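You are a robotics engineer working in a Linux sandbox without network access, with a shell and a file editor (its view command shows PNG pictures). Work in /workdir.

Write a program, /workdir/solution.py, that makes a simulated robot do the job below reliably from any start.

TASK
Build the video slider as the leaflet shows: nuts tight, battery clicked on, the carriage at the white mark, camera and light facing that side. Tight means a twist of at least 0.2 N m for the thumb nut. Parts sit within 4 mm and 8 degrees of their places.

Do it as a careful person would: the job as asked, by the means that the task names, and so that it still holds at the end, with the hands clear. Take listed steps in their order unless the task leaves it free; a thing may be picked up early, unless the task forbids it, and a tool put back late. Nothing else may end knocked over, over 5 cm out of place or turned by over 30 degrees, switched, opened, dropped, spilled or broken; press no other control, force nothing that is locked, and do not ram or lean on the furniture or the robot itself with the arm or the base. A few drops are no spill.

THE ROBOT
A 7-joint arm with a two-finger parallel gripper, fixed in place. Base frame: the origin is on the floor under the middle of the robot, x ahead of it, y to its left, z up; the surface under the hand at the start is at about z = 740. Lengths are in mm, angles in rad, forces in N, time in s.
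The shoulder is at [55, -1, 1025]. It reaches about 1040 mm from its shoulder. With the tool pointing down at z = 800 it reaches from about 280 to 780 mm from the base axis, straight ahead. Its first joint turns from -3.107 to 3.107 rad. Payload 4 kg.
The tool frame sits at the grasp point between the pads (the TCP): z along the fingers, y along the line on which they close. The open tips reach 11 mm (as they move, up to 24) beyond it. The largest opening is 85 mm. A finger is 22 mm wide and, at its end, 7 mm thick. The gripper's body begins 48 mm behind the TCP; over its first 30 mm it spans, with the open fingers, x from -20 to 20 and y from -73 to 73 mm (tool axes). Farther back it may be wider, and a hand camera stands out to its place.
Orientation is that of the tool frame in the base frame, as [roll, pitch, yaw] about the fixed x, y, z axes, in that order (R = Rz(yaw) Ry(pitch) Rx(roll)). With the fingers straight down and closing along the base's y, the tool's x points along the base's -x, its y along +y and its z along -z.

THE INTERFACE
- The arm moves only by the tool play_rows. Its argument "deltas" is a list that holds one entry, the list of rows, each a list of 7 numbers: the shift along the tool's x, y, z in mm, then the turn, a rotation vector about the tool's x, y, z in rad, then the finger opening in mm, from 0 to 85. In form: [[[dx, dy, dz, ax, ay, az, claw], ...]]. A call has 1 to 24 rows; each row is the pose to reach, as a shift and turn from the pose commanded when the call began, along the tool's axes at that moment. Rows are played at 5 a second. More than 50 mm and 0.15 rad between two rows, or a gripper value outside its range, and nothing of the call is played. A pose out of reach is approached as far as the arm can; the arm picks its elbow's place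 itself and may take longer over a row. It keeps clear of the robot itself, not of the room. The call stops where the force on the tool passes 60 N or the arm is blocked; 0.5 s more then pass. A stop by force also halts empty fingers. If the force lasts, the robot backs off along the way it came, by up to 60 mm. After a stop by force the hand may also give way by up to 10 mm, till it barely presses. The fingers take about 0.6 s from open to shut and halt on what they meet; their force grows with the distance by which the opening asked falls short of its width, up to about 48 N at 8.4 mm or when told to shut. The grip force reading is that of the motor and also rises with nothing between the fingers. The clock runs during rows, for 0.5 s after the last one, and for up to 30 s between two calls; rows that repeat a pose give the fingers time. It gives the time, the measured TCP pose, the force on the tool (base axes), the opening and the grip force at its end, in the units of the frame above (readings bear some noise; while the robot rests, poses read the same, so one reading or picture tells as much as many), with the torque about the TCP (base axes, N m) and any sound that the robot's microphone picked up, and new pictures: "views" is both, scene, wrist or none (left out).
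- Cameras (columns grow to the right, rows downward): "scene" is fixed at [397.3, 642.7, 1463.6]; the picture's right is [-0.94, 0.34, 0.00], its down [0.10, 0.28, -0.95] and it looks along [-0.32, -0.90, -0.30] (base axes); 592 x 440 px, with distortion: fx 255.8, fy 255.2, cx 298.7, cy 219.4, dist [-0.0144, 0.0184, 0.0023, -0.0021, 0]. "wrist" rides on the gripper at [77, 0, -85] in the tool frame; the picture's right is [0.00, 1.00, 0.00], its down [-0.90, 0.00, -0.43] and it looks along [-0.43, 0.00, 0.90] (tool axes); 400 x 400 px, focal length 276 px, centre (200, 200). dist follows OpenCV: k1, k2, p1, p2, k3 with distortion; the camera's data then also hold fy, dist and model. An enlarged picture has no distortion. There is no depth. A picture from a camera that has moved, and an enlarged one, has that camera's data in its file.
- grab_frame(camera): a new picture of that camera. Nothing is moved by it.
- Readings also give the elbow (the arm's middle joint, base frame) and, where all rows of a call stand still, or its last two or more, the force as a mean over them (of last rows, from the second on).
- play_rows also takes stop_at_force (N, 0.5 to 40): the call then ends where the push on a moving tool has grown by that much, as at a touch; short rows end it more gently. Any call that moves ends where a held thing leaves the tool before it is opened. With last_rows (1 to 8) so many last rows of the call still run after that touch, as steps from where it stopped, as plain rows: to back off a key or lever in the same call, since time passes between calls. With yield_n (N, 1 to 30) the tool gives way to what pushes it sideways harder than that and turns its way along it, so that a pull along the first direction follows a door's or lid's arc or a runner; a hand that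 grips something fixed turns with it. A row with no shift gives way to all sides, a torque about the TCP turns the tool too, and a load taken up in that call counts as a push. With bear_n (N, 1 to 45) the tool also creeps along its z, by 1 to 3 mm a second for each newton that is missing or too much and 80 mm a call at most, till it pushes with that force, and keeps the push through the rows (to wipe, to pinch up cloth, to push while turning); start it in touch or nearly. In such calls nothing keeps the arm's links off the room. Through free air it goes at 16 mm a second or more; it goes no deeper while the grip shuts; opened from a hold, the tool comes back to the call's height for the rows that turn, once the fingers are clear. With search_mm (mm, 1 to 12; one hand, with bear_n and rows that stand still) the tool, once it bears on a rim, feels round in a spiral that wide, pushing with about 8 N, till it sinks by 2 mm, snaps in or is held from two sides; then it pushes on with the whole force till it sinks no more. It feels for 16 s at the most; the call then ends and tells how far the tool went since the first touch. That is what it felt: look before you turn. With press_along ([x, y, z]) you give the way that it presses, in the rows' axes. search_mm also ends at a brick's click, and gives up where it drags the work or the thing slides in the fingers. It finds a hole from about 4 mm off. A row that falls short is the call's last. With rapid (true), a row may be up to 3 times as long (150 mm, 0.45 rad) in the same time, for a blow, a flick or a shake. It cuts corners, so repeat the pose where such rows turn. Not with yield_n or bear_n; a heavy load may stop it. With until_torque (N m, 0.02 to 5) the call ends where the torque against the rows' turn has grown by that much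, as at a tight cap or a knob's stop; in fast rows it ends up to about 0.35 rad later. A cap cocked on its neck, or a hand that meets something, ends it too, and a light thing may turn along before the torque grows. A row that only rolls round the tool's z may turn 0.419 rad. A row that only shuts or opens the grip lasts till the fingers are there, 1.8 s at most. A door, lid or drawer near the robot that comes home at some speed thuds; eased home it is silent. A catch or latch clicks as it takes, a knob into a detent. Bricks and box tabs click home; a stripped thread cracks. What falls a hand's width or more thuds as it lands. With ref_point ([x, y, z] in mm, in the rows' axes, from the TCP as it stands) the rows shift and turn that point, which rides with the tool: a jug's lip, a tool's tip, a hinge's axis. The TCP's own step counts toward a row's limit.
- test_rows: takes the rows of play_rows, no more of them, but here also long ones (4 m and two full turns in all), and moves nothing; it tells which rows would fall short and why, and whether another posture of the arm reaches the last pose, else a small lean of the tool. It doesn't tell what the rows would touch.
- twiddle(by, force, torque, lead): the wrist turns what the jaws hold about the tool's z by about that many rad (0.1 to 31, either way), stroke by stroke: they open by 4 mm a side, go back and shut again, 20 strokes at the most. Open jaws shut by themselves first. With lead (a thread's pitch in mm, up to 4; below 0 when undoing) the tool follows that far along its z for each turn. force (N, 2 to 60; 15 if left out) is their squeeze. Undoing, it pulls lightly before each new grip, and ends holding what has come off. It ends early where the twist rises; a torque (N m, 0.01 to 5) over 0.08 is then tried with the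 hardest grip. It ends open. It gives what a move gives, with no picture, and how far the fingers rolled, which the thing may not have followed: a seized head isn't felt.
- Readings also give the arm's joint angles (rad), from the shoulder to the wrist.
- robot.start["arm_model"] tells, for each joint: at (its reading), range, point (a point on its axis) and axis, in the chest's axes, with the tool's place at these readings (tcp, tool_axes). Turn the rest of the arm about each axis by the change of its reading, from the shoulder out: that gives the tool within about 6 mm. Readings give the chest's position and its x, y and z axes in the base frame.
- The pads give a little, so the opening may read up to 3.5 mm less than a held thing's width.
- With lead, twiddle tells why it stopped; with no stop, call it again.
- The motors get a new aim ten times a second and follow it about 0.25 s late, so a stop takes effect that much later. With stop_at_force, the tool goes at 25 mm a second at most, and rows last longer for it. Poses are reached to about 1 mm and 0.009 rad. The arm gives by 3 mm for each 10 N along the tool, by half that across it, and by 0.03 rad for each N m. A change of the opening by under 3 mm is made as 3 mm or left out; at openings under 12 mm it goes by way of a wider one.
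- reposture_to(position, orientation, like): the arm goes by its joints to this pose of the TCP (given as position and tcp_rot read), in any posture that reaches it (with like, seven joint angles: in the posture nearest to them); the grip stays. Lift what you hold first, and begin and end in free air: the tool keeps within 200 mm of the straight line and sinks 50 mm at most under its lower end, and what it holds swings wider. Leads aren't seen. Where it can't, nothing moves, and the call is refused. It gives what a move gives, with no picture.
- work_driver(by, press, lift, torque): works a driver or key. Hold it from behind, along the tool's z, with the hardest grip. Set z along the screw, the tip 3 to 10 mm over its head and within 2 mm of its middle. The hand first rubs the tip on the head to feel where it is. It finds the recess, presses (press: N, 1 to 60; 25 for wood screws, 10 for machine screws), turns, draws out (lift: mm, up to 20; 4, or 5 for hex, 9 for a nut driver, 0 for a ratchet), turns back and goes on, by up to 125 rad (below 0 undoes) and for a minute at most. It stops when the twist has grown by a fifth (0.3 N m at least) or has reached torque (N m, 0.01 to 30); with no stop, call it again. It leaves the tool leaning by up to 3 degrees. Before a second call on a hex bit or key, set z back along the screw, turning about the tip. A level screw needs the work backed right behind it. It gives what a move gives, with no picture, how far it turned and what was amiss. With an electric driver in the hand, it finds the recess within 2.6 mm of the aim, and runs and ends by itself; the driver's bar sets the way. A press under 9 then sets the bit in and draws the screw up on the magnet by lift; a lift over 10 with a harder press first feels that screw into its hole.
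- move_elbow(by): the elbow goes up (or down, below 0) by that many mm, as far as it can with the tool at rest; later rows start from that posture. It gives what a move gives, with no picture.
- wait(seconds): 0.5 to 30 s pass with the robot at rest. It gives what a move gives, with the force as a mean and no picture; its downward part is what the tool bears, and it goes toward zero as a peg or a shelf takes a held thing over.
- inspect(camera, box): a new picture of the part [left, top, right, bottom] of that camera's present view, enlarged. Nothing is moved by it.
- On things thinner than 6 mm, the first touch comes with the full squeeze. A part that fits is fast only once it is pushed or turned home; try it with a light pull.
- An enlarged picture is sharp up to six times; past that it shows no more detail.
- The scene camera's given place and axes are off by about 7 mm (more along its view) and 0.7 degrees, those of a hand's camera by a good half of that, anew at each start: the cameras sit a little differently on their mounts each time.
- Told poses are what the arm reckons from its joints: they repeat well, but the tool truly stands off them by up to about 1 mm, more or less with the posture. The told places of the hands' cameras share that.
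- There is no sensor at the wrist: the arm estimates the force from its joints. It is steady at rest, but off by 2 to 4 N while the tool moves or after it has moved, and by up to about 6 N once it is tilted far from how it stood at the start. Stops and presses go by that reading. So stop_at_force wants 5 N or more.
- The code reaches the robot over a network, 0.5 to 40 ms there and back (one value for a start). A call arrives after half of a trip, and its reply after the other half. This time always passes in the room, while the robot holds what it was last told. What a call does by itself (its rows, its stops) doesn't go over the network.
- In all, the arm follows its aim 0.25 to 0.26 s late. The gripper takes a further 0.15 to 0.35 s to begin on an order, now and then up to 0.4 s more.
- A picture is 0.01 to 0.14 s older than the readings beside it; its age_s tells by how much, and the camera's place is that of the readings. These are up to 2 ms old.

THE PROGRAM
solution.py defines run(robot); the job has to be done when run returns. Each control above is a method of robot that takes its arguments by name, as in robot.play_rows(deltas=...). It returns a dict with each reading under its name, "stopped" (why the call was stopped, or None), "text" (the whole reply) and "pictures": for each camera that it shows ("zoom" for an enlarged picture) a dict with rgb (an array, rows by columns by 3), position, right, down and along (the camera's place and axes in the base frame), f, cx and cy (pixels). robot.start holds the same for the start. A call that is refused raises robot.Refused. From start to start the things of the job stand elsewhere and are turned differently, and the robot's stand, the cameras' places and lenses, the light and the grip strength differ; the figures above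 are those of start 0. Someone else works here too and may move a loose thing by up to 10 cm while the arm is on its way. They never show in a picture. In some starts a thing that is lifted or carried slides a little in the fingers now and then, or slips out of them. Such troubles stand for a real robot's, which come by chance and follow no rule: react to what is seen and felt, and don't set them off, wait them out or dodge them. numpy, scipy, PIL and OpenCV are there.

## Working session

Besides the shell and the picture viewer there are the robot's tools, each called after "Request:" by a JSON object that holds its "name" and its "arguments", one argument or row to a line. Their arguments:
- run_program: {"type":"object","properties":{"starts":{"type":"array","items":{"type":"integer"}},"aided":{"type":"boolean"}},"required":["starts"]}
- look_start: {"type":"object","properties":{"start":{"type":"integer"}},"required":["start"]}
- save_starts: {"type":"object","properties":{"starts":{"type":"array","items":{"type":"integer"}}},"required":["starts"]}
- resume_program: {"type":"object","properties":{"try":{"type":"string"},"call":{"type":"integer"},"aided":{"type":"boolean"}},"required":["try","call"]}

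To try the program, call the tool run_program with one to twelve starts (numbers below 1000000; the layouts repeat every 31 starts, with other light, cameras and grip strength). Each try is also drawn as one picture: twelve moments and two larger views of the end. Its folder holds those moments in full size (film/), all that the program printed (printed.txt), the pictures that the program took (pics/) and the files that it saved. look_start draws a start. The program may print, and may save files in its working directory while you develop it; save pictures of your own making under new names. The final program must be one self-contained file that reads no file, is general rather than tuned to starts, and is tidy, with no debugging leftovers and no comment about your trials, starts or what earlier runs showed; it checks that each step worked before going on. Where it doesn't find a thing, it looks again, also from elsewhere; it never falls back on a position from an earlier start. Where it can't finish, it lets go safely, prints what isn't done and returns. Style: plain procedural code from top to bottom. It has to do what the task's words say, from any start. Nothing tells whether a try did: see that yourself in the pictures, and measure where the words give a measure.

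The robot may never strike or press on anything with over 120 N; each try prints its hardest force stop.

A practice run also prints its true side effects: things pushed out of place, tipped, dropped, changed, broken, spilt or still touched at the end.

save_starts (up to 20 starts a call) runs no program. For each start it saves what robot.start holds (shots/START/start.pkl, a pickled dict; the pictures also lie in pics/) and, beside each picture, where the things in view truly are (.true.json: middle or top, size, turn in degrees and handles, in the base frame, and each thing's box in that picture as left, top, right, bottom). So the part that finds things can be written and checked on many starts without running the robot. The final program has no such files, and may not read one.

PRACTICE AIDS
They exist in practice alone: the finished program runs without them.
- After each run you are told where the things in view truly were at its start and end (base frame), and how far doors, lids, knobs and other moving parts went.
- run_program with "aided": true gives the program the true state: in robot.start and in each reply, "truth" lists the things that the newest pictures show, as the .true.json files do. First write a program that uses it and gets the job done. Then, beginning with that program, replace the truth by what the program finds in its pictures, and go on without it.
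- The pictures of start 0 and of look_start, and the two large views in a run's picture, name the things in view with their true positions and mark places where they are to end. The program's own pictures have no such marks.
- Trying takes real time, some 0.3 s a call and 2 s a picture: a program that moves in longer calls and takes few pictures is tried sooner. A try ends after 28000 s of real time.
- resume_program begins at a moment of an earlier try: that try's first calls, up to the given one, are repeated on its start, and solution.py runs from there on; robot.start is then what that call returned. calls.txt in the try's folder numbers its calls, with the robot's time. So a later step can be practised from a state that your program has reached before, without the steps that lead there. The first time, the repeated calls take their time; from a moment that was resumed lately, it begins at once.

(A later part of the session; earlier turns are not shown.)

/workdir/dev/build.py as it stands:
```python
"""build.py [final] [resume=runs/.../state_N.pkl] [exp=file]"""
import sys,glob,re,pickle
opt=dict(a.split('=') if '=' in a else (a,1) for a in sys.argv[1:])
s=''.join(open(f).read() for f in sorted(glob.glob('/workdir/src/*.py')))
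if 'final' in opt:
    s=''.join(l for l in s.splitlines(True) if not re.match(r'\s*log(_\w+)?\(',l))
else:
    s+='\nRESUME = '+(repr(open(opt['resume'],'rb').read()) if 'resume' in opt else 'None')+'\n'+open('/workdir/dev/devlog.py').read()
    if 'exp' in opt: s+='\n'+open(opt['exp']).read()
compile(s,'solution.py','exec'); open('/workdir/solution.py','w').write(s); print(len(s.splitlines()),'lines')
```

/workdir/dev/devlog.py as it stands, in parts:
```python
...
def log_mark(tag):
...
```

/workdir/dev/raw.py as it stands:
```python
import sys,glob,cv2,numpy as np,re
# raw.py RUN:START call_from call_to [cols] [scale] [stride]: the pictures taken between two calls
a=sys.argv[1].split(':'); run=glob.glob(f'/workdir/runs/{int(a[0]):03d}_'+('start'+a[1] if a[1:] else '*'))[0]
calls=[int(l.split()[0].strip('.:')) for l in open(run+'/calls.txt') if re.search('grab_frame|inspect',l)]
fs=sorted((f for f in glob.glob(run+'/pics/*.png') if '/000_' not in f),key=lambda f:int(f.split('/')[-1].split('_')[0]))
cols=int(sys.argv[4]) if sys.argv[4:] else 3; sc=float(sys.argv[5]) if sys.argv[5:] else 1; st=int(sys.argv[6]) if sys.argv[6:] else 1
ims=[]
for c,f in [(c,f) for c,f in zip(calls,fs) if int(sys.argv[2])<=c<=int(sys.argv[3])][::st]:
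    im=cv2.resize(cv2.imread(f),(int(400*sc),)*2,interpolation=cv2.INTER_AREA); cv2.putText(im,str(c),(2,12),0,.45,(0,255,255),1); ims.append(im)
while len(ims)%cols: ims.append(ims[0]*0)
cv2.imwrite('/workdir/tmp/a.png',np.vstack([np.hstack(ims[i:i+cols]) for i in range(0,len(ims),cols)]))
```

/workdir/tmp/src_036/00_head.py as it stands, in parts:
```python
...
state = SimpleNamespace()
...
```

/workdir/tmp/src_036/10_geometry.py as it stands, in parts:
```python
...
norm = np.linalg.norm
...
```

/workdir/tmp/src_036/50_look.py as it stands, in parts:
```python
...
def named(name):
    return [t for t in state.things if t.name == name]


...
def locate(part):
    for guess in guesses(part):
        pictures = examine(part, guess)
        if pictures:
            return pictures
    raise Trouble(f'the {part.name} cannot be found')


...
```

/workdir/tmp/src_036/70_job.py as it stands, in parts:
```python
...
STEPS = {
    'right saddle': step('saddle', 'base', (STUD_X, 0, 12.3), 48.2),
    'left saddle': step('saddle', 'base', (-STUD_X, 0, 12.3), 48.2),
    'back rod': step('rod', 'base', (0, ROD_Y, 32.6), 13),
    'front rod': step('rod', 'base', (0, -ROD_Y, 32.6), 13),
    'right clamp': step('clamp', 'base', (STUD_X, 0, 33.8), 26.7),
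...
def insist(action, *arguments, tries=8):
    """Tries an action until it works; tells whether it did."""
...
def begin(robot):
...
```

```bash
cd /workdir && cat > dev/e8.py <<'EOF'
def experiment(robot):
    """First steps only; stops at the first lasting trouble."""
    begin(robot)
    if not state.things: insist(survey, tries=2)
    state.built['base'] = named('base')[0]
    far = max(named('clamp'), key=lambda t: norm((t.T[:3, 3] - state.shoulder)[:2]))
    log_mark('begin')
    if norm((far.T[:3, 3] - state.shoulder)[:2]) > 860:
        locate(far); log_mark('far'); return
    for title, job in list(STEPS.items())[:1]:
        log_mark(title)
        part = min((t for t in named(job.name) if t.host is None), key=lambda t: (t.T is None, t.fell))
        if insist(build_in, part, job, tries=2): state.built[title] = part
        else: break
    log_mark('end')
EOF
python3 dev/build.py exp=dev/e8.py; awk 'NR%40==0' runs/036_start23/calls.txt | head -30 | tr '\n' ';'; python3 dev/raw.py 36:23 70 200 6 0.55
```

```text
2304 lines
40 55.3 s inspect;80 104.0 s play_rows;120 242.9 s play_rows;160 375.1 s play_rows;200 443.4 s play_rows;240 501.4 s play_rows;280 559.6 s play_rows;320 623.5 s inspect;360 683.6 s play_rows;400 742.3 s play_rows;440 817.2 s inspect;480 894.9 s inspect;520 959.4 s play_rows;560 1012.6 s inspect;600 1067.8 s inspect;640 1133.3 s inspect;680 1183.4 s inspect;720 1236.6 s play_rows;760 1314.0 s play_rows;800 1402.6 s play_rows;840 1493.3 s play_rows;880 1578.5 s inspect;920 1625.4 s play_rows;960 1687.0 s play_rows;1000 1735.8 s play_rows;1040 1782.8 s play_rows;1080 1835.5 s play_rows;1120 1900.8 s play_rows;1160 1966.2 s inspect;1200 2018.4 s inspect;
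```

View /workdir/tmp/a.png

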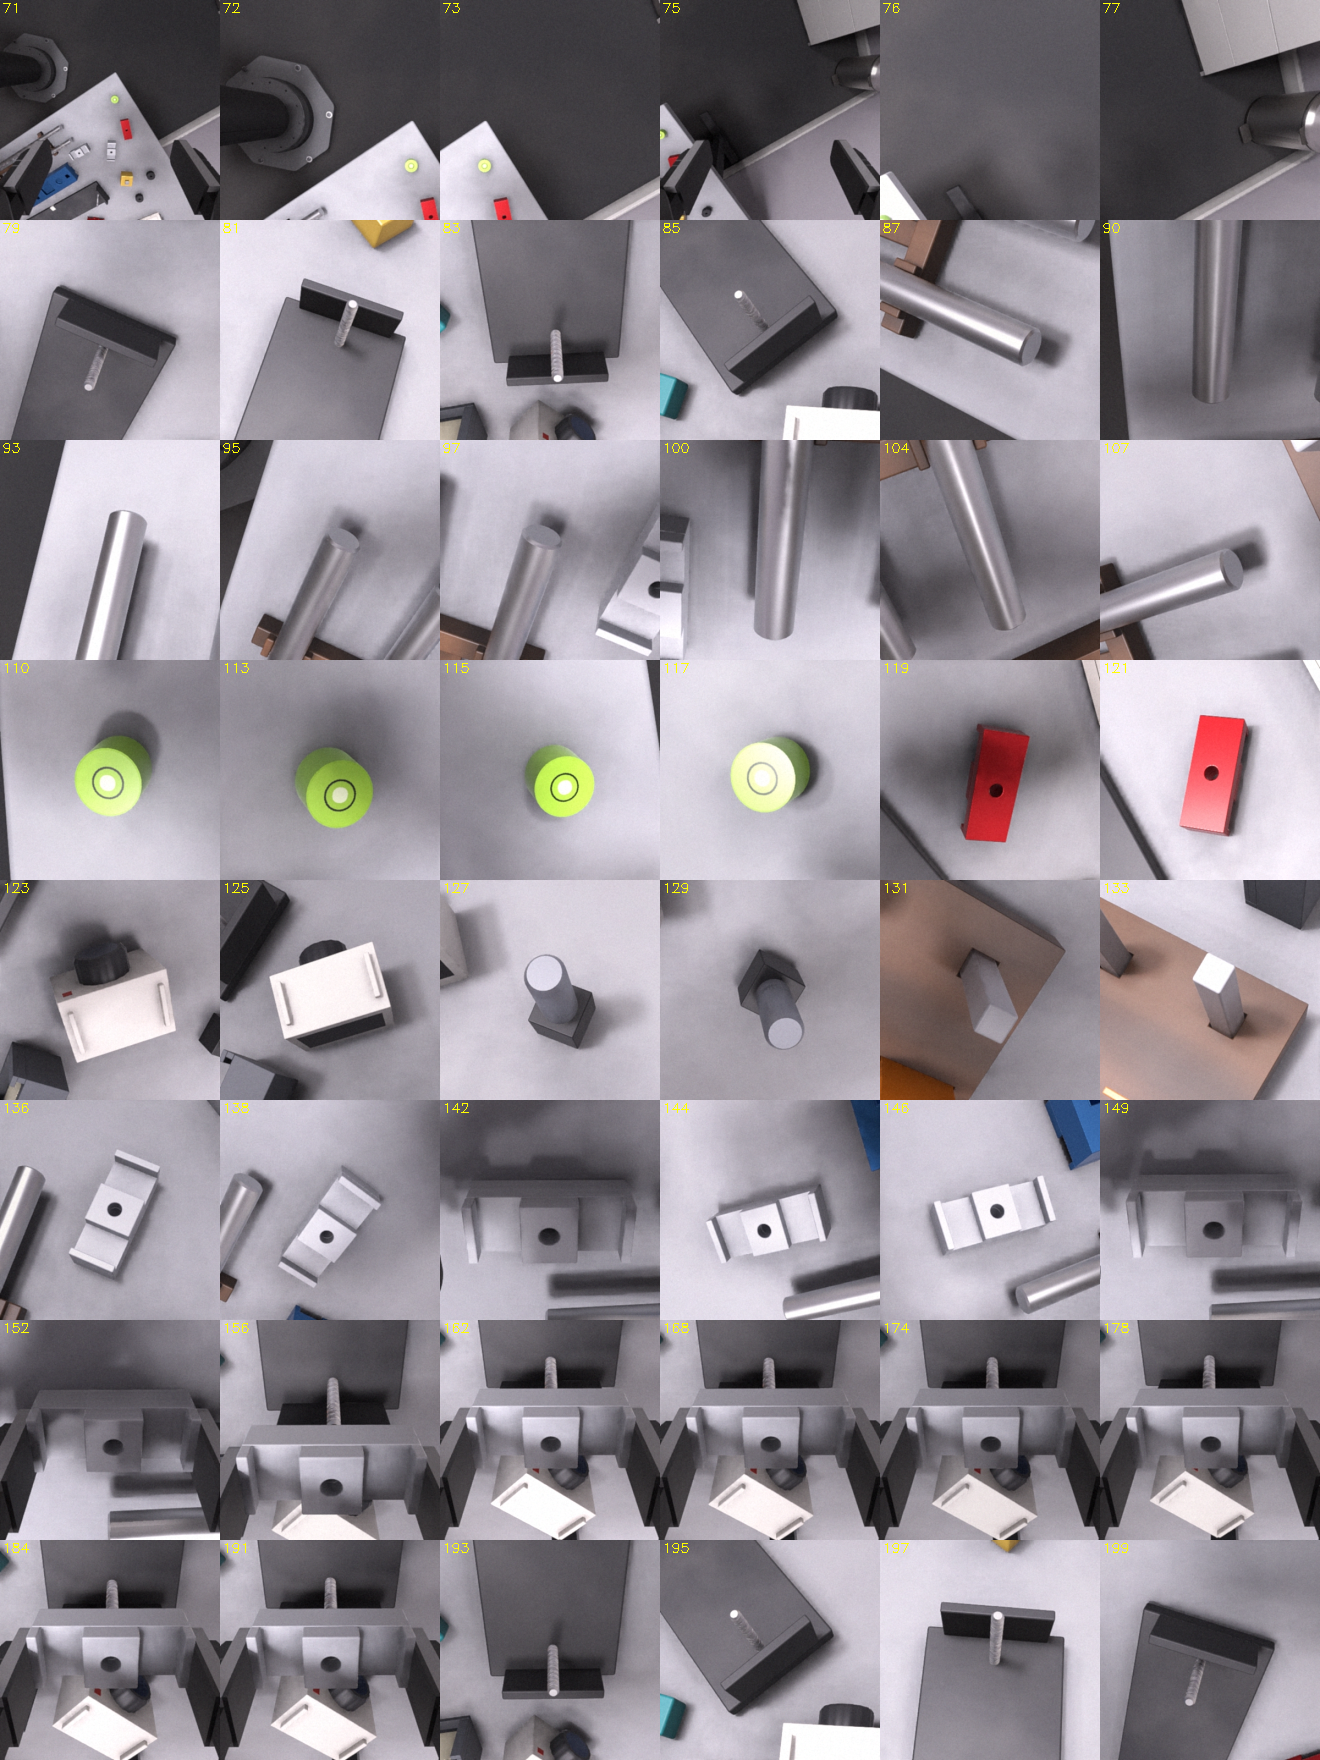

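Request:
{"name": "run_program", "arguments": {
  "starts": [23,27],
  "aided": true
}}

```text
start 23: the program ran to its end; ended at 446 s after 198 calls; force stops 0; side effects: none; picture: runs/037_start23/film.png
truly, at the start (base frame, mm): slider base middle [448.0, -392.0, 770.0], turned -135.0 degrees; rod saddle middle [570.0, -121.0, 750.0], turned -171.0 degrees; slider rod middle [294.0, -193.0, 759.0], turned -135.0 degrees; rod clamp middle [573.0, -400.0, 748.0], turned -87.0 degrees; rod saddle middle [478.0, -144.0, 750.0], turned 131.0 degrees; slider rod middle [327.0, -227.0, 759.0], turned -135.0 degrees; rod clamp middle [598.0, -47.0, 748.0], turned 25.0 degrees; carriage middle [401.0, -281.0, 753.0], turned -134.0 degrees; bubble level middle [546.0, 32.0, 748.0], turned -90.0 degrees; camera riser middle [636.0, -206.0, 756.0], turned -172.0 degrees; mini camera middle [275.0, -563.0, 764.0], turned 93.0 degrees; accessory post middle [185.0, -406.0, 780.0], turned -127.0 degrees; accessory post middle [146.0, -458.0, 780.0], turned -127.0 degrees; memory drive middle [106.0, -563.0, 766.0], turned -168.0 degrees; microphone middle [219.0, -638.0, 770.0], turned -124.0 degrees; windscreen middle [499.0, -484.0, 761.0], turned -65.0 degrees
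truly, at the end (base frame, mm): slider base middle [448.0, -392.0, 770.0], turned -135.0 degrees; rod saddle middle [570.0, -121.0, 750.0], turned -171.0 degrees; slider rod middle [294.0, -193.0, 759.0], turned -135.0 degrees; rod clamp middle [573.0, -400.0, 748.0], turned -87.0 degrees; rod saddle middle [335.0, -505.0, 762.0], turned 45.0 degrees; slider rod middle [327.0, -227.0, 759.0], turned -135.0 degrees; rod clamp middle [598.0, -47.0, 748.0], turned 25.0 degrees; carriage middle [401.0, -281.0, 753.0], turned -134.0 degrees; bubble level middle [546.0, 32.0, 748.0], turned -90.0 degrees; camera riser middle [636.0, -206.0, 756.0], turned -172.0 degrees; mini camera middle [275.0, -563.0, 764.0], turned 93.0 degrees; accessory post middle [185.0, -406.0, 780.0], turned -127.0 degrees; accessory post middle [146.0, -458.0, 780.0], turned -127.0 degrees; memory drive middle [106.0, -563.0, 766.0], turned -168.0 degrees; microphone middle [219.0, -638.0, 770.0], turned -124.0 degrees; windscreen middle [499.0, -484.0, 761.0], turned -65.0 degrees

start 27: the program ran to its end; ended at 253 s after 121 calls; force stops 0; side effects: none; picture: runs/037_start27/film.png
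truly, at the start (base frame, mm): slider base middle [544.0, -368.0, 770.0], turned -135.0 degrees; rod saddle middle [694.0, -106.0, 750.0], turned 62.0 degrees; slider rod middle [381.0, -192.0, 759.0], turned -131.0 degrees; rod clamp middle [891.0, -297.0, 748.0], turned 84.0 degrees; rod saddle middle [589.0, -93.0, 750.0], turned 148.0 degrees; slider rod middle [530.0, -480.0, 747.0], turned 47.0 degrees; rod clamp middle [637.0, 4.0, 748.0], turned 56.0 degrees; carriage middle [480.0, -286.0, 753.0], turned -132.0 degrees; bubble level middle [711.0, -321.0, 748.0], turned 31.0 degrees; camera riser middle [652.0, -157.0, 756.0], turned 115.0 degrees; mini camera middle [365.0, -395.0, 764.0], turned 111.0 degrees; accessory post middle [257.0, -401.0, 780.0], turned -124.0 degrees; accessory post middle [221.0, -455.0, 780.0], turned -124.0 degrees; memory drive middle [350.0, -553.0, 766.0], turned -84.0 degrees; microphone middle [159.0, -570.0, 770.0], turned -24.0 degrees; windscreen middle [104.0, -471.0, 761.0], turned 179.0 degrees
truly, at the end (base frame, mm): slider base middle [544.0, -368.0, 770.0], turned -135.0 degrees; rod saddle middle [694.0, -106.0, 750.0], turned 62.0 degrees; slider rod middle [381.0, -192.0, 759.0], turned -131.0 degrees; rod clamp middle [891.0, -297.0, 748.0], turned 84.0 degrees; rod saddle middle [589.0, -93.0, 750.0], turned 148.0 degrees; slider rod middle [530.0, -480.0, 747.0], turned 47.0 degrees; rod clamp middle [637.0, 4.0, 748.0], turned 56.0 degrees; carriage middle [480.0, -286.0, 753.0], turned -132.0 degrees; bubble level middle [711.0, -321.0, 748.0], turned 31.0 degrees; camera riser middle [652.0, -157.0, 756.0], turned 115.0 degrees; mini camera middle [365.0, -395.0, 764.0], turned 111.0 degrees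; accessory post middle [257.0, -401.0, 780.0], turned -124.0 degrees; accessory post middle [221.0, -455.0, 780.0], turned -124.0 degrees; memory drive middle [350.0, -553.0, 766.0], turned -84.0 degrees; microphone middle [159.0, -570.0, 770.0], turned -24.0 degrees; windscreen middle [104.0, -471.0, 761.0], turned 179.0 degrees
```

```bash
cd /workdir && cut -c1-220 runs/037_start23/log.txt; echo; grep -v survey runs/037_start27/log.txt | cut -c1-200
```

```text
#2 2s fit1 first carriage q 0.67 [395.2 -279 749.3] [-5.88 2.01 8.95]
#2 2s fit2 first carriage q 0.39 [357.9 -317.9 743.4] [-42.98 -36.78 3.07]
#4 6s fit3 first carriage q 0.78 [391.9 -282.1 744.5] [-8.68 -1.37 4.2]
#6 9s fit4 calibrate carriage q 0.85 [395.8 -281.8 749.2] [-5.16 -0.78 8.95]
#8 14s fit5 calibrate carriage q 0.97 [393.4 -283.9 750] [-7.53 -2.85 9.72]
#10 19s fit6 calibrate carriage q 0.52 [398.5 -285.6 742.4] [-1.37 -5.5 1.97]
#12 24s fit7 calibrate carriage q 0.57 [403.6 -282.1 745.1] [2.63 -1.08 4.76]
#14 29s fit8 calibrate carriage q 0.69 [406 -275.9 743.7] [5.75 4.05 3.32]
#16 33s fit9 calibrate carriage q 0.62 [402.1 -273.4 746.6] [1 7.27 6.28]
#16 33s mount [-7.23 0.77 10.54] [-4.39 22.04 14.28] cast [1 0.97 1.03]
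#77 82s cast [1 0.97 1.03]
#77 82s fit10 overview carriage q 0 [400.6 -280.8 739.9] [-0.33 0.14 -0.41]
#77 82s survey base ((0.67 [450 -395 740]) (0.32 [127 -254 740]) (0.20 [248 -210 740]))
#85 112s fit11 examine base q 0.80 [447 -392 740.2] 4 [-1.17 0.13 0.41]
#85 112s mark (251.80 97.00)
#85 112s leaflet 0.86 [617 -455 740]
#85 112s leaflet 0.88 [48 -987 744]
#85 112s leaflet 0.43 [1060 101 743]
#85 112s survey stand ((0.87 [140 -419 740]))
#85 112s survey rod ((0.61 [300 -198 748]) (0.59 [335 -233 748]) (0.56 [302 -202 759]))
#108 186s fit12 examine rod q 0.67 [293.7 -192.5 759.4] 8 [-0.26 0.53 0.44]
#108 186s survey rod ((0.59 [335 -233 748]) (0.53 [331 -230 760]) (0.39 [303 -203 759]))
#132 258s fit13 examine rod q 0.66 [326.5 -226.7 759.5] 8 [-0.55 0.31 0.54]
#132 258s survey windscreen ((0.67 [501 -487 741]) (0.30 [638 -206 740]) (0.14 [54 -702 740]))
#132 258s survey riser ((0.74 [639 -207 740]) (0.25 [265 -578 740]) (0.20 [264 -558 740]))
#132 258s survey drive ((0.85 [106 -565 740]))
#132 258s survey battery ((0.94 [290 -431 740]))
#132 258s survey level ((0.55 [549 32 740]))
#143 298s fit14 examine level q 0.62 [544.3 32.4 741] 4 [-1.7 0.37 1.03]
#143 298s survey clamp ((0.80 [601 -47 740]))
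#143 298s survey clamp ((0.58 [576 -405 740]) (0.30 [575 -397 740]) (0.21 [589 -401 740]))
#147 310s fit15 examine clamp q 0.91 [571.5 -398.7 740.5] 2 [-1.46 1.26 0.24]
#147 310s survey camera ((0.59 [269 -567 741]) (0.31 [224 -502 740]) (0.27 [571 -125 740]))
#151 326s fit16 examine camera q 0.80 [267.4 -562.4 740.5] 2 [-1.2 0.91 0.28]
#151 326s survey light ((0.66 [222 -506 740]) (0.37 [568 -123 740]) (0.31 [534 71 740]))
#151 326s survey saddle ((0.77 [481 -144 740]) (0.70 [573 -122 740]))
#151 326s survey saddle ((0.70 [573 -122 740]) (0.44 [572 -117 740]) (0.29 [577 -157 740]))
#151 326s survey microphone ((0.51 [219 -641 740]) (0.16 [696 -271 740]) (0.16 [709 -180 740]))
#155 349s fit17 examine microphone q 0.87 [217.8 -636.6 740.1] 2 [-1.17 1.66 0.05]
#155 349s survey nut ((0.63 [697 -271 739]) (0.58 [713 -183 740]) (0.04 [93 -686 740]))
#160 366s fit18 examine nut q 0.81 [694.5 -268.4 740.4] 2 
#160 366s survey nut ((0.58 [713 -183 740]) (0.10 [228 -299 740]) (0.04 [93 -686 740]))
#164 378s fit19 examine nut q 0.76 [707 -178.3 740.6] 2 
#164 378s survey post ((0.74 [186 -408 744]) (0.71 [185 -409 742]) (0.65 [144 -461 744]))
#164 378s survey post ((0.65 [144 -461 744]) (0.64 [144 -462 742]) (0.11 [177 -413 745]))
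#164 378s survey filter ((0.79 [101 -425 745]) (0.72 [98 -424 742]) (0.01 [74 -452 740]))
#164 378s rack 0.33
#164 378s ===== begin real 320 cpu 90
#164 378s ===== right saddle real 320 cpu 90
#168 394s fit20 examine saddle q 0.90 [477.1 -143 740.6] 2 [-0.93 1 0.38]
#168 394s plan saddle skew [0 0 0] width 58.80 open 73.80 tcp [-0 0 22.96] tilt 0.00 0.00 roll -0.54 -1.29 stretch 444 576
#172 405s fit21 refit saddle q 0.39 [478.3 -142.3 740.6] 1.00 [0.21 1.37 -0] [0.25 1.72 0.38]
#174 409s grip saddle opening 59.20 width 58.80
#175 409s fit22 hold SLID saddle 0.24 [-0.1 -0 -0] [-1 0 1] true [1.1 -1.1 0.5]
#179 417s fit23 hold SLID saddle 0.28 [-0 0 -0.1] [-0 0 0] true [1.1 -0.3 0.3]
#179 417s fit24 host base q 0.72 [449.9 -392.7 740.2] 0.37 [2.95 -0.71 0.01] [1.77 -0.56 0.43]
#180 419s above [0.24 -0.28 50.33] [5 -1 -6] F (-0.80 0.70 0.60) op 59.20 
#181 421s landed [0.08 0.27 48.33] [-2 6 2] F (-2.40 2.50 7.00) op 59.20 
#183 422s fit25 hold SLID saddle 0.27 [-0 -0 -0.1] [-0 0 0] true [0.8 -0.1 0.6]
#184 424s above [-0.2 -0.43 50.81] [-2 5 2] F (-0.30 -1.00 -1.00) op 59.20 
#185 426s landed [-0.08 -0.04 48.31] [-0 3 2] F (-1.40 1.70 6.40) op 59.20 
#187 426s fit26 hold SLID saddle 0.30 [-0 -0 -0.1] [-0 0 0] true [1 -0.2 0.4]
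#188 428s above [0.1 0.32 50.76] [4 -2 2] F (0.20 0.80 0.30) op 59.20 
#189 430s landed [0.24 -0.27 44.06] [4 -2 2] F (-1.90 0.10 1.70) op 59.20 
#190 433s pushed [-0.26 -0.41 0.26] [-6 -2 -0] F (-3.60 2.80 7.90) op 59.20 
#191 434s pushed [-0.26 -0.41 0.26] [-6 -2 -0] F (-2.80 2.10 8.10) op 59.20 
#198 446s fit27 seated saddle q 0.83 [336 -505.5 753.5] [0.15 0.8 1] [-18 -3 6] [1.14 -0.54 1.23]
#198 446s ===== end real 387 cpu 96

#2 2s fit1 first carriage q 0.44 [464.4 -301.3 744] [-15.39 -15.32 3.69]
#2 2s fit2 first carriage q 0.25 [432.2 -335.5 745.6] [-47.85 -49.38 5.26]
#4 6s fit3 first carriage q 0.81 [477.5 -285 743.6] [-2.47 1.11 3.25]
#6 9s fit4 calibrate carriage q 0.93 [477.6 -286.4 743.8] [-2.43 -0.44 3.49]
#8 14s fit5 calibrate carriage q 0.95 [476.7 -288.8 744.4] [-3.18 -2.84 4.05]
#10 19s fit6 calibrate carriage q 0.91 [480.5 -289.8 743] [0.48 -3.76 2.72]
#12 24s fit7 calibrate carriage q 0.96 [480.5 -286.7 745.8] [0.42 -0.64 5.46]
#14 29s fit8 calibrate carriage q 0.89 [483.3 -284.4 743.7] [3.3 1.71 3.35]
#16 34s fit9 calibrate carriage q 0.96 [479.3 -282.2 744.4] [-0.77 3.8 4.12]
#16 34s mount [2.61 2.31 5.68] [3.31 -9 -2.5] cast [0.98 0.98 1.03]
#77 82s cast [0.98 0.98 1.03]
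#77 82s fit10 overview carriage q 0 [479.8 -286.3 740.1] [-0.22 -0.25 -0.21]
#87 111s fit11 examine base q 0.82 [544.6 -367.6 739.6] 4 [0.45 0.49 -0.16]
#87 111s mark (238.96 90.61)
#87 111s leaflet 0.99 [644 -432 743]
#87 111s leaflet 0.98 [118 -982 743]
#87 111s leaflet 0.36 [997 63 742]
#99 155s fit12 examine rod q 0.87 [380.9 -192 759.2] 4 [-0.08 0 0.19]
#111 191s fit13 examine rod q 0.80 [530.1 -479.5 747] 4 [0.05 0.5 0.02]
#115 230s fit14 examine post q 0.93 [221.4 -454.2 744.4] 2 [-0.05 0.71 -0.55]
#115 230s rack 0.74
#115 230s ===== begin real 202 cpu 65
#121 253s fit15 examine clamp q 0.94 [891.3 -296.9 740] 2 [0.26 0.12 -0.3]
#121 253s ===== far real 218 cpu 66
```

```bash
cd /workdir; ls dev; cat dev/mc2.py | head -40; grep -n "def revive" -A16 dev/*.py | head -60; df -h /workdir | tail -1; du -sh runs
```

```text
build.py
devlog.py
e1.py
e2.py
e3.py
e4.py
e5.py
e6.py
e7.py
e8.py
ed.py
geometry0.py
lg.sh
light.py
lint.py
mc.py
mc2.py
measure.py
measure2.py
mont.py
off.py
plan.py
raw.py
show.py
sum.py
t1.py
t2.py
t3.py
t4.py
t5.py
t6.py
t7.py
tags.py
xlib.py
"""Can tumbled parts be righted?  mc2.py SEED [kinds]"""
__name__='x'
exec(open('/workdir/dev/plan.py').read())
rng=np.random.default_rng(int(sys.argv[1])); log=lambda *a:None
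runs=[r for r in sorted(glob.glob('/workdir/runs/019_*')) if len(glob.glob(r+'/state_*'))>=21]
look_around=lambda p:[]
locate=lambda p:[]
trace=[]
def take(part,way):
    A=way.source@way.approach; B=way.target@way.hold
    trace.append(f"{part.name[:3]} w{way.grip.width:.0f} {np.arccos(min(1,-A[2,2])):.2f}>{np.arccos(min(1,-B[2,2])):.2f}"+('s' if norm(way.approach-way.hold)>1e-6 else '')); state.cur=part
set_claw=travel=glide=lambda *a,**k:None
state.aim=np.eye(4)@pose((400,0,900),(np.pi,0,0))
real_nudge=nudge
def nudge(part):
    global log
    got=[]; log=lambda *a:got.append(a); ok=real_nudge(part); log=lambda *a:None
    trace.append(f'nudge {got[0][3]:.0f}>{got[0][4]:.0f} {ok}')
    if ok: part.T=moved(part.T,got[0][2]*0.8)
    return ok
def set_down(T): state.cur.T=T
for k,(title,job) in enumerate(STEPS.items()):
    if title.startswith(('left','back','front','carr')) or sys.argv[2:] and job.name not in sys.argv[2:]: continue
    for stance in [T for T in resting(KINDS[job.name]) if T[2,2]<.9]:
        run=runs[rng.integers(len(runs))]
        fs=sorted(glob.glob(run+'/state_*.pkl'),key=lambda f:int(f.split('_')[-1][:-4]))
        restore(fs[k]); state.work_area=pickle.load(open(fs[k],'rb'))['extra']['work_area']
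        part=[t for t in named(job.name) if t.host is None][0]; host=state.built[job.host]; a,b=part.T[:3,3],(host.T@job.seat)[:3,3]
        for _ in range(200):
            p=a+(b-a)*rng.uniform(0,1)+rng.normal(0,30,3)
            part.T=pose((*p[:2],0),Z*rng.uniform(0,TURN))@stance
            if gap_to(part.body,part.T,blockers_of(part))>5: break
        g=gap_to(part.body,part.T,blockers_of(part)); trace.clear(); t0=time.time()
        try: fetch(part,[host.T@job.seat@S for S in part.kind.alike],job.entry+10); r='ok'
        except Trouble as e: r='FAIL'
        print(r,job.name,stance[2,:3].round(1),'gap',round(g),'r',round(norm(p[:2]-(58,0))),trace,f'{time.time()-t0:.0f}s',flush=True)
dev/off.py:32:def revive(run,r,offset=None):
dev/off.py-33-    """pictures, blockers of a record"""
dev/off.py-34-    state.mount=r['mount']; state.cast=r['cast']; pics=[]
dev/off.py-35-    for m in r['pictures']:
dev/off.py-36-        p=SimpleNamespace(**m,cache={}); f=sorted((f for f in glob.glob(m.get('folder',run)+'/pics/*.png') if '/000_' not in f),key=lambda f:int(f.split('/')[-1].split('_')[0]))[m['index']]
dev/off.py-37-        p.rgb=cv2.imread(f)[...,::-1]; p.smooth=cv2.GaussianBlur(p.rgb.astype(np.float32),(0,0),.8); pics.append(p)
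dev/off.py-38-    return pics,[(KINDS[n].body,U) for n,U in r['others']]
dev/off.py-39-log=lambda *a:print(*[str(x).replace("np.float64","").replace("array","") for x in a])
dev/off.py-40-for _n in 'log_fit log_hold log_plan log_miss log_stop log_sides'.split(): globals()[_n]=lambda *a,**k:None
/dev/vda        252G  9.0G   73G  12% /
7.2G	runs
```

```bash
cd /workdir && cat dev/off.py dev/plan.py; grep -h " mount " runs/0*/log.txt | awk '{print}' | wc -l; for d in runs/0[123]*_start*; do [ -f $d/log.txt ] && grep -q " mount " $d/log.txt && echo "$d $(grep 'calibrate' $d/log.txt | awk '{printf "%s ", $7}') $(grep ' mount ' $d/log.txt | head -1 | sed 's/.*mount//; s/cast.*//')"; done
```

```text
import pickle,json,glob,time,sys
for f in sorted(glob.glob('/workdir/src/*.py')): exec(compile(open(f).read(),f,'exec'))
log_picture=lambda *a:None
np.set_printoptions(suppress=True,precision=2,linewidth=200)
TRUE={'slider base':'base','rod saddle':'saddle','slider rod':'rod','rod clamp':'clamp','carriage':'carriage','bubble level':'level','camera riser':'riser','mini camera':'camera','accessory post':'post','memory drive':'drive','microphone':'microphone','windscreen':'windscreen','cube light':'light'}
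def load(path):
    state.camera_gaps=[]; state.mount=NOMINAL_MOUNT.copy(); state.opening=85; state.cast=np.ones(3,np.float32); out=[]; state.things={}; state.held=None
    for p in pickle.load(open(path,'rb')):
        state.tool=p['T']; q=develop(p); q.tag=p['tag']; out.append(q)
    return out
def overlay(pic,items,scale=1,blockers=()):
    im=cv2.resize(getattr(pic,'rgb',pic.smooth).astype(np.uint8)[...,::-1].copy(),None,fx=scale,fy=scale,interpolation=cv2.INTER_CUBIC)
    for body,T in items:
        P=visible_edges(body,T,pic,blockers)[0]
        if len(P):
            for u in project(pic,P): cv2.circle(im,tuple(int(((v+.5)*scale-.5)*16) for v in u),9,(0,255,0),-1,cv2.LINE_AA,4)
    return im
def grid(ims,cols,fn='/workdir/tmp/a.png'):
    ims=list(ims)
    while len(ims)%cols: ims.append(ims[0]*0)
    cv2.imwrite(fn,np.vstack([np.hstack(ims[i:i+cols]) for i in range(0,len(ims),cols)]))

def folder(a):
    a=a.split(':'); return glob.glob(f'/workdir/runs/{int(a[0]):03d}_'+('start'+a[1] if a[1:] else '*'))[0]
def records(run):
    out={}
    with open(run+'/fits.pkl','rb') as f:
        while True:
            try: r=pickle.load(f)
            except EOFError: return out
            out[r['n']]=r
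def revive(run,r,offset=None):
    """pictures, blockers of a record"""
    state.mount=r['mount']; state.cast=r['cast']; pics=[]
    for m in r['pictures']:
        p=SimpleNamespace(**m,cache={}); f=sorted((f for f in glob.glob(m.get('folder',run)+'/pics/*.png') if '/000_' not in f),key=lambda f:int(f.split('/')[-1].split('_')[0]))[m['index']]
        p.rgb=cv2.imread(f)[...,::-1]; p.smooth=cv2.GaussianBlur(p.rgb.astype(np.float32),(0,0),.8); pics.append(p)
    return pics,[(KINDS[n].body,U) for n,U in r['others']]
log=lambda *a:print(*[str(x).replace("np.float64","").replace("array","") for x in a])
for _n in 'log_fit log_hold log_plan log_miss log_stop log_sides'.split(): globals()[_n]=lambda *a,**k:None
exec(open('/workdir/dev/off.py').read())
def restore(f):
    S=pickle.load(open(f,'rb'))
    state.things=[thing(n,T) for n,T,_,_ in S['things']]
    for t,(_,_,h,seat) in zip(state.things,S['things']): t.host,t.seat=None if h is None else state.things[h],seat
    state.built={k:state.things[i] for k,i in S['built'].items()}; state.held=None; state.shoulder=np.array([58,0,1025.]); state.ahead=S['ahead']
def show(part,way):
    if not way: return print(part.name,'none')
    A,B=way.take[0]@way.approach,way.target@way.hold
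    print(part.name,way.grip.across,way.take[1],way.hold[:3,3],'tilt',np.arccos(-A[2,2]).round(2),np.arccos(-B[2,2]).round(2),'crowd',crowding(A,way.grip.width,way.grip.width+way.take[1],blockers_of(part)))
if __name__=='__main__':
  for f,title in (('017_start5/state_647.pkl','microphone'),('017_start7/state_357.pkl','right nut')):
    restore('/workdir/runs/'+f); job=STEPS[title]; part=[t for t in named(job.name) if t.host is None][0]; host=state.built[job.host]
    t=time.time(); show(part,plan_grip(part,[host.T@job.seat@S for S in part.kind.alike],job.entry+10,.6,[])); print(time.time()-t)
    t=time.time(); show(part,plan_grip(part,[part.T@S for S in part.kind.alike],25,1.15,[])); print(time.time()-t)
89
runs/016_start1 0.99 0.98 0.95 0.98 0.96 0.98   [5.22 0.96 -0.76] [4.81 4.94 -9.58] 
runs/016_start2 0.90 0.96 0.86 0.97 0.96 0.98   [-4.95 0.7 6.63] [4.16 5.63 1.43] 
runs/016_start3 1.00 0.97 0.94 0.98 0.94 0.99   [1.47 2.36 -5.6] [-0.88 -4.6 -3.62] 
runs/016_start7 0.99 0.97 0.96 0.97 0.96 0.97   [-0.2 0.62 3.81] [-3.78 -2.84 -5.09] 
runs/017_start4 0.97 0.96 0.97 0.98 0.90 0.98   [-1.34 -2.9 -0.94] [-4.44 -5.3 -6.74] 
runs/017_start5 0.98 0.97 0.95 0.98 0.93 0.98   [0.44 -0.78 -0.23] [-4.29 0.78 -2.69] 
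runs/017_start6 1.00 0.97 0.96 0.96 0.95 0.98   [1.03 6.06 -1.4] [12.07 -9.69 -3.41] 
runs/017_start7 0.99 0.97 0.92 0.98 0.95 0.96   [-0.04 0.57 3.83] [-4.07 -3.23 -6.24] 
runs/017_start8 0.99 0.95 0.94 0.97 0.95 0.98   [2.58 -0.88 -6.54] [-7.33 1.92 2.22] 
runs/017_start9 0.98 0.94 0.96 0.97 0.94 0.97   [-0.81 2.86 -1.95] [-1.36 7.37 1.21] 
runs/018_start0 0.97 0.96 0.90 0.95 0.88 0.97   [-2.15 -1.43 4.53] [-5.88 5.09 3.11] 
runs/018_start10 0.98 0.96 0.96 0.97 0.95 0.97   [-2.04 -1.24 8.22] [3 8.9 2.04] 
runs/018_start11 0.85 0.96 0.97 0.97 0.90 0.94   [-3.1 -1.35 7.59] [2.35 -5.25 -1.05] 
runs/018_start12 0.85 0.97 0.97 0.97 0.90 0.98   [0.96 0.16 6.21] [0.46 -2.36 2.14] 
runs/018_start13 0.89 0.97 0.96 0.74 0.81 0.99   [-0.72 4.32 7.17] [-3.65 -7.17 3.88] 
runs/018_start14 0.98 0.95 0.96 0.98 0.97 0.97   [1.15 -1.58 2.97] [-5.61 -1.28 -1.05] 
runs/018_start15 0.99 0.96 0.93 0.98 0.95 0.99   [0.95 -0.25 0.4] [-0.53 -1.58 -1.66] 
runs/018_start35 0.97 0.96 0.95 0.97 0.80 0.97   [-3.33 -3.05 -0.39] [1.6 2.04 -0.78] 
runs/019_start12 0.82 0.91 0.97 0.98 0.87 0.99   [1.42 0.16 6.32] [0.39 -4.67 4.23] 
runs/019_start15 1.00 0.96 0.93 0.97 0.95 0.98   [1.19 -0.64 0.3] [-1.82 -2.37 -1.51] 
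runs/019_start16 1.00 0.96 0.95 0.98 0.97 0.97   [-3.35 0.04 -5.18] [6.12 3.49 -3.54] 
runs/019_start17 0.99 0.95 0.95 0.98 0.96 0.97   [0.11 -1.24 0.17] [-1.18 -5.17 -4.82] 
runs/019_start18 0.98 0.97 0.96 0.98 0.98 0.96   [-0.27 1.49 4.25] [4.4 -3.32 7.64] 
runs/019_start19 1.00 0.97 0.96 0.97 0.96 0.98   [3.38 -1.98 -1.11] [-4.11 4.9 -3.82] 
runs/019_start32 0.99 0.96 0.93 0.95 0.90 0.96   [2.05 1.17 -4.5] [1.75 3.47 -1.51] 
runs/019_start36 0.99 0.96 0.96 0.98 0.96 0.99   [0.04 -1.9 1.99] [-10.56 -0.73 -4.46] 
runs/020_start33 0.97 0.95 0.75 0.95 0.92 0.97   [2.27 -0.24 -1.27] [-3.11 -5.45 -0.24] 
runs/020_start34 0.99 0.96 0.93 0.99 0.87 0.97   [-4.49 -0.07 0.85] [-6.43 3.29 1.04] 
runs/020_start37 0.98 0.96 0.81 0.98 0.97 0.98   [4.57 0.67 5.26] [7 -6.42 -13.73] 
runs/020_start38 0.99 0.97 0.95 0.98 0.94 0.97   [-2.37 -0.33 -1.21] [4.79 4.78 0.14] 
runs/020_start40 0.99 0.97 0.97 0.97 0.97 0.98   [-2.78 -1.94 -1.29] [0.36 5.1 3.65] 
runs/020_start41 0.99 0.96 0.49 0.98 0.96 0.98   [3.17 1.24 2.2] [2.55 4.1 -1.55] 
runs/020_start44 0.99 0.97 0.97 0.98 0.98 0.99   [1.9 2.95 0.73] [3.67 -0.01 -2.94] 
runs/020_start48 0.99 0.97 0.96 0.97 0.93 0.98   [-1.23 1.71 -0.3] [-0.59 -5.57 -1.55] 
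runs/022_start16 0.99 0.97 0.96 0.98 0.96 0.98   [-3.26 -0.11 -5.18] [5.67 3.21 -3.86] 
runs/022_start17 0.99 0.95 0.96 0.97 0.97 0.98   [0.05 -1.65 0.16] [-2.15 -5.46 -2.52] 
runs/022_start36 0.99 0.97 0.95 0.98 0.96 0.99   [-0.24 -2.09 1.89] [-11.46 -0.56 -1.6] 
runs/022_start39 0.98 0.96 0.90 0.97 0.97 0.92   [1.1 1.33 4.81] [7.24 5.17 -13.58] 
runs/022_start42 1.00 0.96 0.96 0.99 0.98 0.98   [-1.42 -0.91 2.81] [-0.04 -6.21 3.52] 
runs/022_start45 0.98 0.94 0.95 0.95 0.96 0.96   [0.5 -1.01 -2.54] [-0.44 -2.36 -3.17] 
runs/022_start49 0.98 0.97 0.99 0.99 0.97 0.99   [-1.28 0.18 -3.97] [5.18 -4.87 -3.97] 
runs/022_start50 0.98 0.95 0.94 0.97 0.92 0.96   [-4.4 -1.83 -5.55] [-4.98 -7.28 -3.12] 
runs/023_start64 0.99 0.96 0.93 0.98 0.97 0.98   [3 1.26 0.24] [1.57 -5.6 -12.44] 
runs/023_start65 0.99 0.97 0.95 0.98 0.92 0.98   [1.21 -5.53 -1.5] [-8.8 -1.25 -3.7] 
runs/023_start66 0.97 0.97 0.96 0.97 0.84 0.98   [0.26 -2.8 -2.42] [-0.16 -4.08 -4.43] 
runs/023_start68 0.99 0.96 0.94 0.96 0.95 0.98   [-1.72 0.36 -2.12] [6.05 -2.74 -3.87] 
runs/023_start69 0.99 0.96 0.96 0.96 0.94 0.97   [-1.18 -0.98 -3] [3.95 7.84 -0.3] 
runs/023_start71 0.98 0.97 0.95 0.98 0.94 0.97   [2.49 2.02 -8.41] [2.35 -8.31 -3.73] 
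runs/023_start72 0.99 0.96 0.96 0.97 0.96 0.99   [-1.13 -0.69 -1.14] [5.64 -3.16 -4.97] 
runs/023_start75 0.99 0.98 0.98 0.98 0.92 0.99   [-3.15 -2.19 0.41] [3.88 -2.17 -0.11] 
runs/026_start62 0.87 0.96 0.95 0.73 0.95 0.98   [2.93 2.31 9.9] [-0.76 0.05 3.88] 
runs/026_start63 0.96 0.77 0.92 0.54 0.90 0.95   [0.6 4.01 -10] [-0.62 -6.85 -1.42] 
runs/026_start67 0.99 0.96 0.94 0.98 0.96 0.98   [-0.27 0.55 1.41] [-7.01 2.59 2.47] 
runs/026_start70 0.99 0.96 0.95 0.97 0.95 0.99   [3.09 0.63 -0.4] [-3.71 -0.66 -2.6] 
runs/026_start73 0.98 0.96 0.80 0.96 0.95 0.97   [2.76 1.95 3.06] [4.54 -9.43 3.17] 
runs/026_start74 0.98 0.95 0.52 0.97 0.86 0.97 0.99 0.97 0.36 0.98 0.73 0.98   [-0.47 1.66 0.32] [2.59 5.06 -4.08] 
runs/026_start76 0.99 0.95 0.94 0.98 0.95 0.97   [1.3 2.68 4.27] [-5.71 -4.1 -1.69] 
runs/026_start77 0.99 0.96 0.95 0.98 0.97 0.99   [0.66 -2.18 -4.17] [-4.89 -2.58 -3.96] 
runs/026_start80 0.97 0.96 0.97 0.96 0.96 0.97   [0.88 3.75 1.82] [-9.42 -4.65 -0.15] 
runs/026_start81 0.97 0.94 0.92 0.95 0.92 0.96   [2.96 -3.53 2.35] [1.31 3.86 1.65] 
runs/032_start134 0.27 0.96 0.07 0.88 0.67 0.98   [-4.66 -0.53 -3.83] [-4.73 -4.81 1.36] 
runs/032_start200 0.97 0.94 0.94 0.96 0.94 0.97   [-0.99 -1.21 -5.61] [2.11 2.65 2.88] 
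runs/032_start225 0.97 0.92 0.94 0.92 0.92 0.96   [2.81 -0.83 -4.35] [1.85 1.11 1.12] 
runs/032_start226 1.00 0.96 0.97 0.98 0.98 0.98   [0.38 0.5 -8.12] [-3.69 -4.36 2] 
runs/032_start233 0.97 0.95 0.91 0.96 0.94 0.97   [3.18 0.83 -4.11] [5.13 -5.97 0.01] 
runs/032_start74 0.64 0.97 0.14 0.21 0.70 0.97   [0.85 1.74 0.36] [2.96 -0.41 -1.54] 
runs/032_start94 0.55 0.97 0.96 0.97 0.45 0.96   [-0.72 -2.68 4.6] [0.18 2.93 -6.66] 
runs/032_start99 0.99 0.97 0.95 0.97 0.96 0.99   [1.63 -2.57 -3.34] [-5.74 1.37 -1.7] 
runs/034_start104 0.98 0.95 0.92 0.96 0.95 0.98   [-3.97 4.07 -3.19] [0.82 9.11 1.47] 
runs/034_start124 0.98 0.97 0.94 0.98 0.94 0.98   [0.03 1.9 1.22] [-0.55 4.8 -4.78] 
runs/034_start136 0.96 0.96 0.89 0.97 0.87 0.97   [0.33 3.72 -2.9] [3.91 1.7 0.66] 
runs/034_start162 0.99 0.96 0.96 0.98 0.91 0.97   [4.93 1.81 1.45] [-1.33 -0.04 -2.66] 
runs/034_start172 0.87 0.96 0.93 0.95 0.94 0.97   [-2.68 3.58 8.36] [2.62 -0.96 -2.4] 
runs/034_start188 0.99 0.96 0.94 0.98 0.95 0.97   [-4.28 1.33 -4.7] [-0.68 -1.13 -1.32] 
runs/034_start221 0.99 0.96 0.97 0.97 0.92 0.99   [2.74 -3.46 -0.9] [4.91 0.36 4.16] 
runs/034_start225 0.97 0.92 0.92 0.94 0.92 0.96   [2.6 -0.63 -4.39] [2.34 1.89 0.77] 
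runs/034_start233 0.97 0.95 0.91 0.95 0.94 0.96   [2.45 1.11 -4.11] [5.86 -3.1 -1.46] 
runs/034_start97 0.98 0.95 0.95 0.97 0.86 0.96   [-0.04 0.28 -6.89] [1.51 4.29 -0.72] 
runs/035_start101 0.99 0.96 0.95 0.96 0.96 0.97   [-4.75 -0.57 -3.16] [6.35 2.5 -4.75] 
runs/035_start106 0.84 0.94 0.97 0.81 0.94 0.68   [1.26 1.07 12.16] [10.3 2.83 -2.35] 
runs/035_start107 0.99 0.97 0.98 0.98 0.97 0.97   [-1.39 -2.21 -8.93] [0.18 -0.88 -1.67] 
runs/035_start110 0.97 0.96 0.64 0.95 0.93 0.97   [-1.75 -3.81 -2.94] [-2.33 -0.85 3.59] 
runs/035_start95 0.99 0.97 0.83 0.97 0.96 0.97   [-1.5 -0.32 6.26] [10.87 -7.85 -11.89] 
runs/035_start96 0.98 0.97 0.96 0.81 0.92 0.99   [2.27 0.52 6.74] [-0.78 -8.46 -5.74] 
runs/037_start23 0.85 0.97 0.52 0.57 0.69 0.62   [-7.23 0.77 10.54] [-4.39 22.04 14.28] 
runs/037_start27 0.93 0.95 0.91 0.96 0.89 0.96   [2.61 2.31 5.68] [3.31 -9 -2.5] 
```

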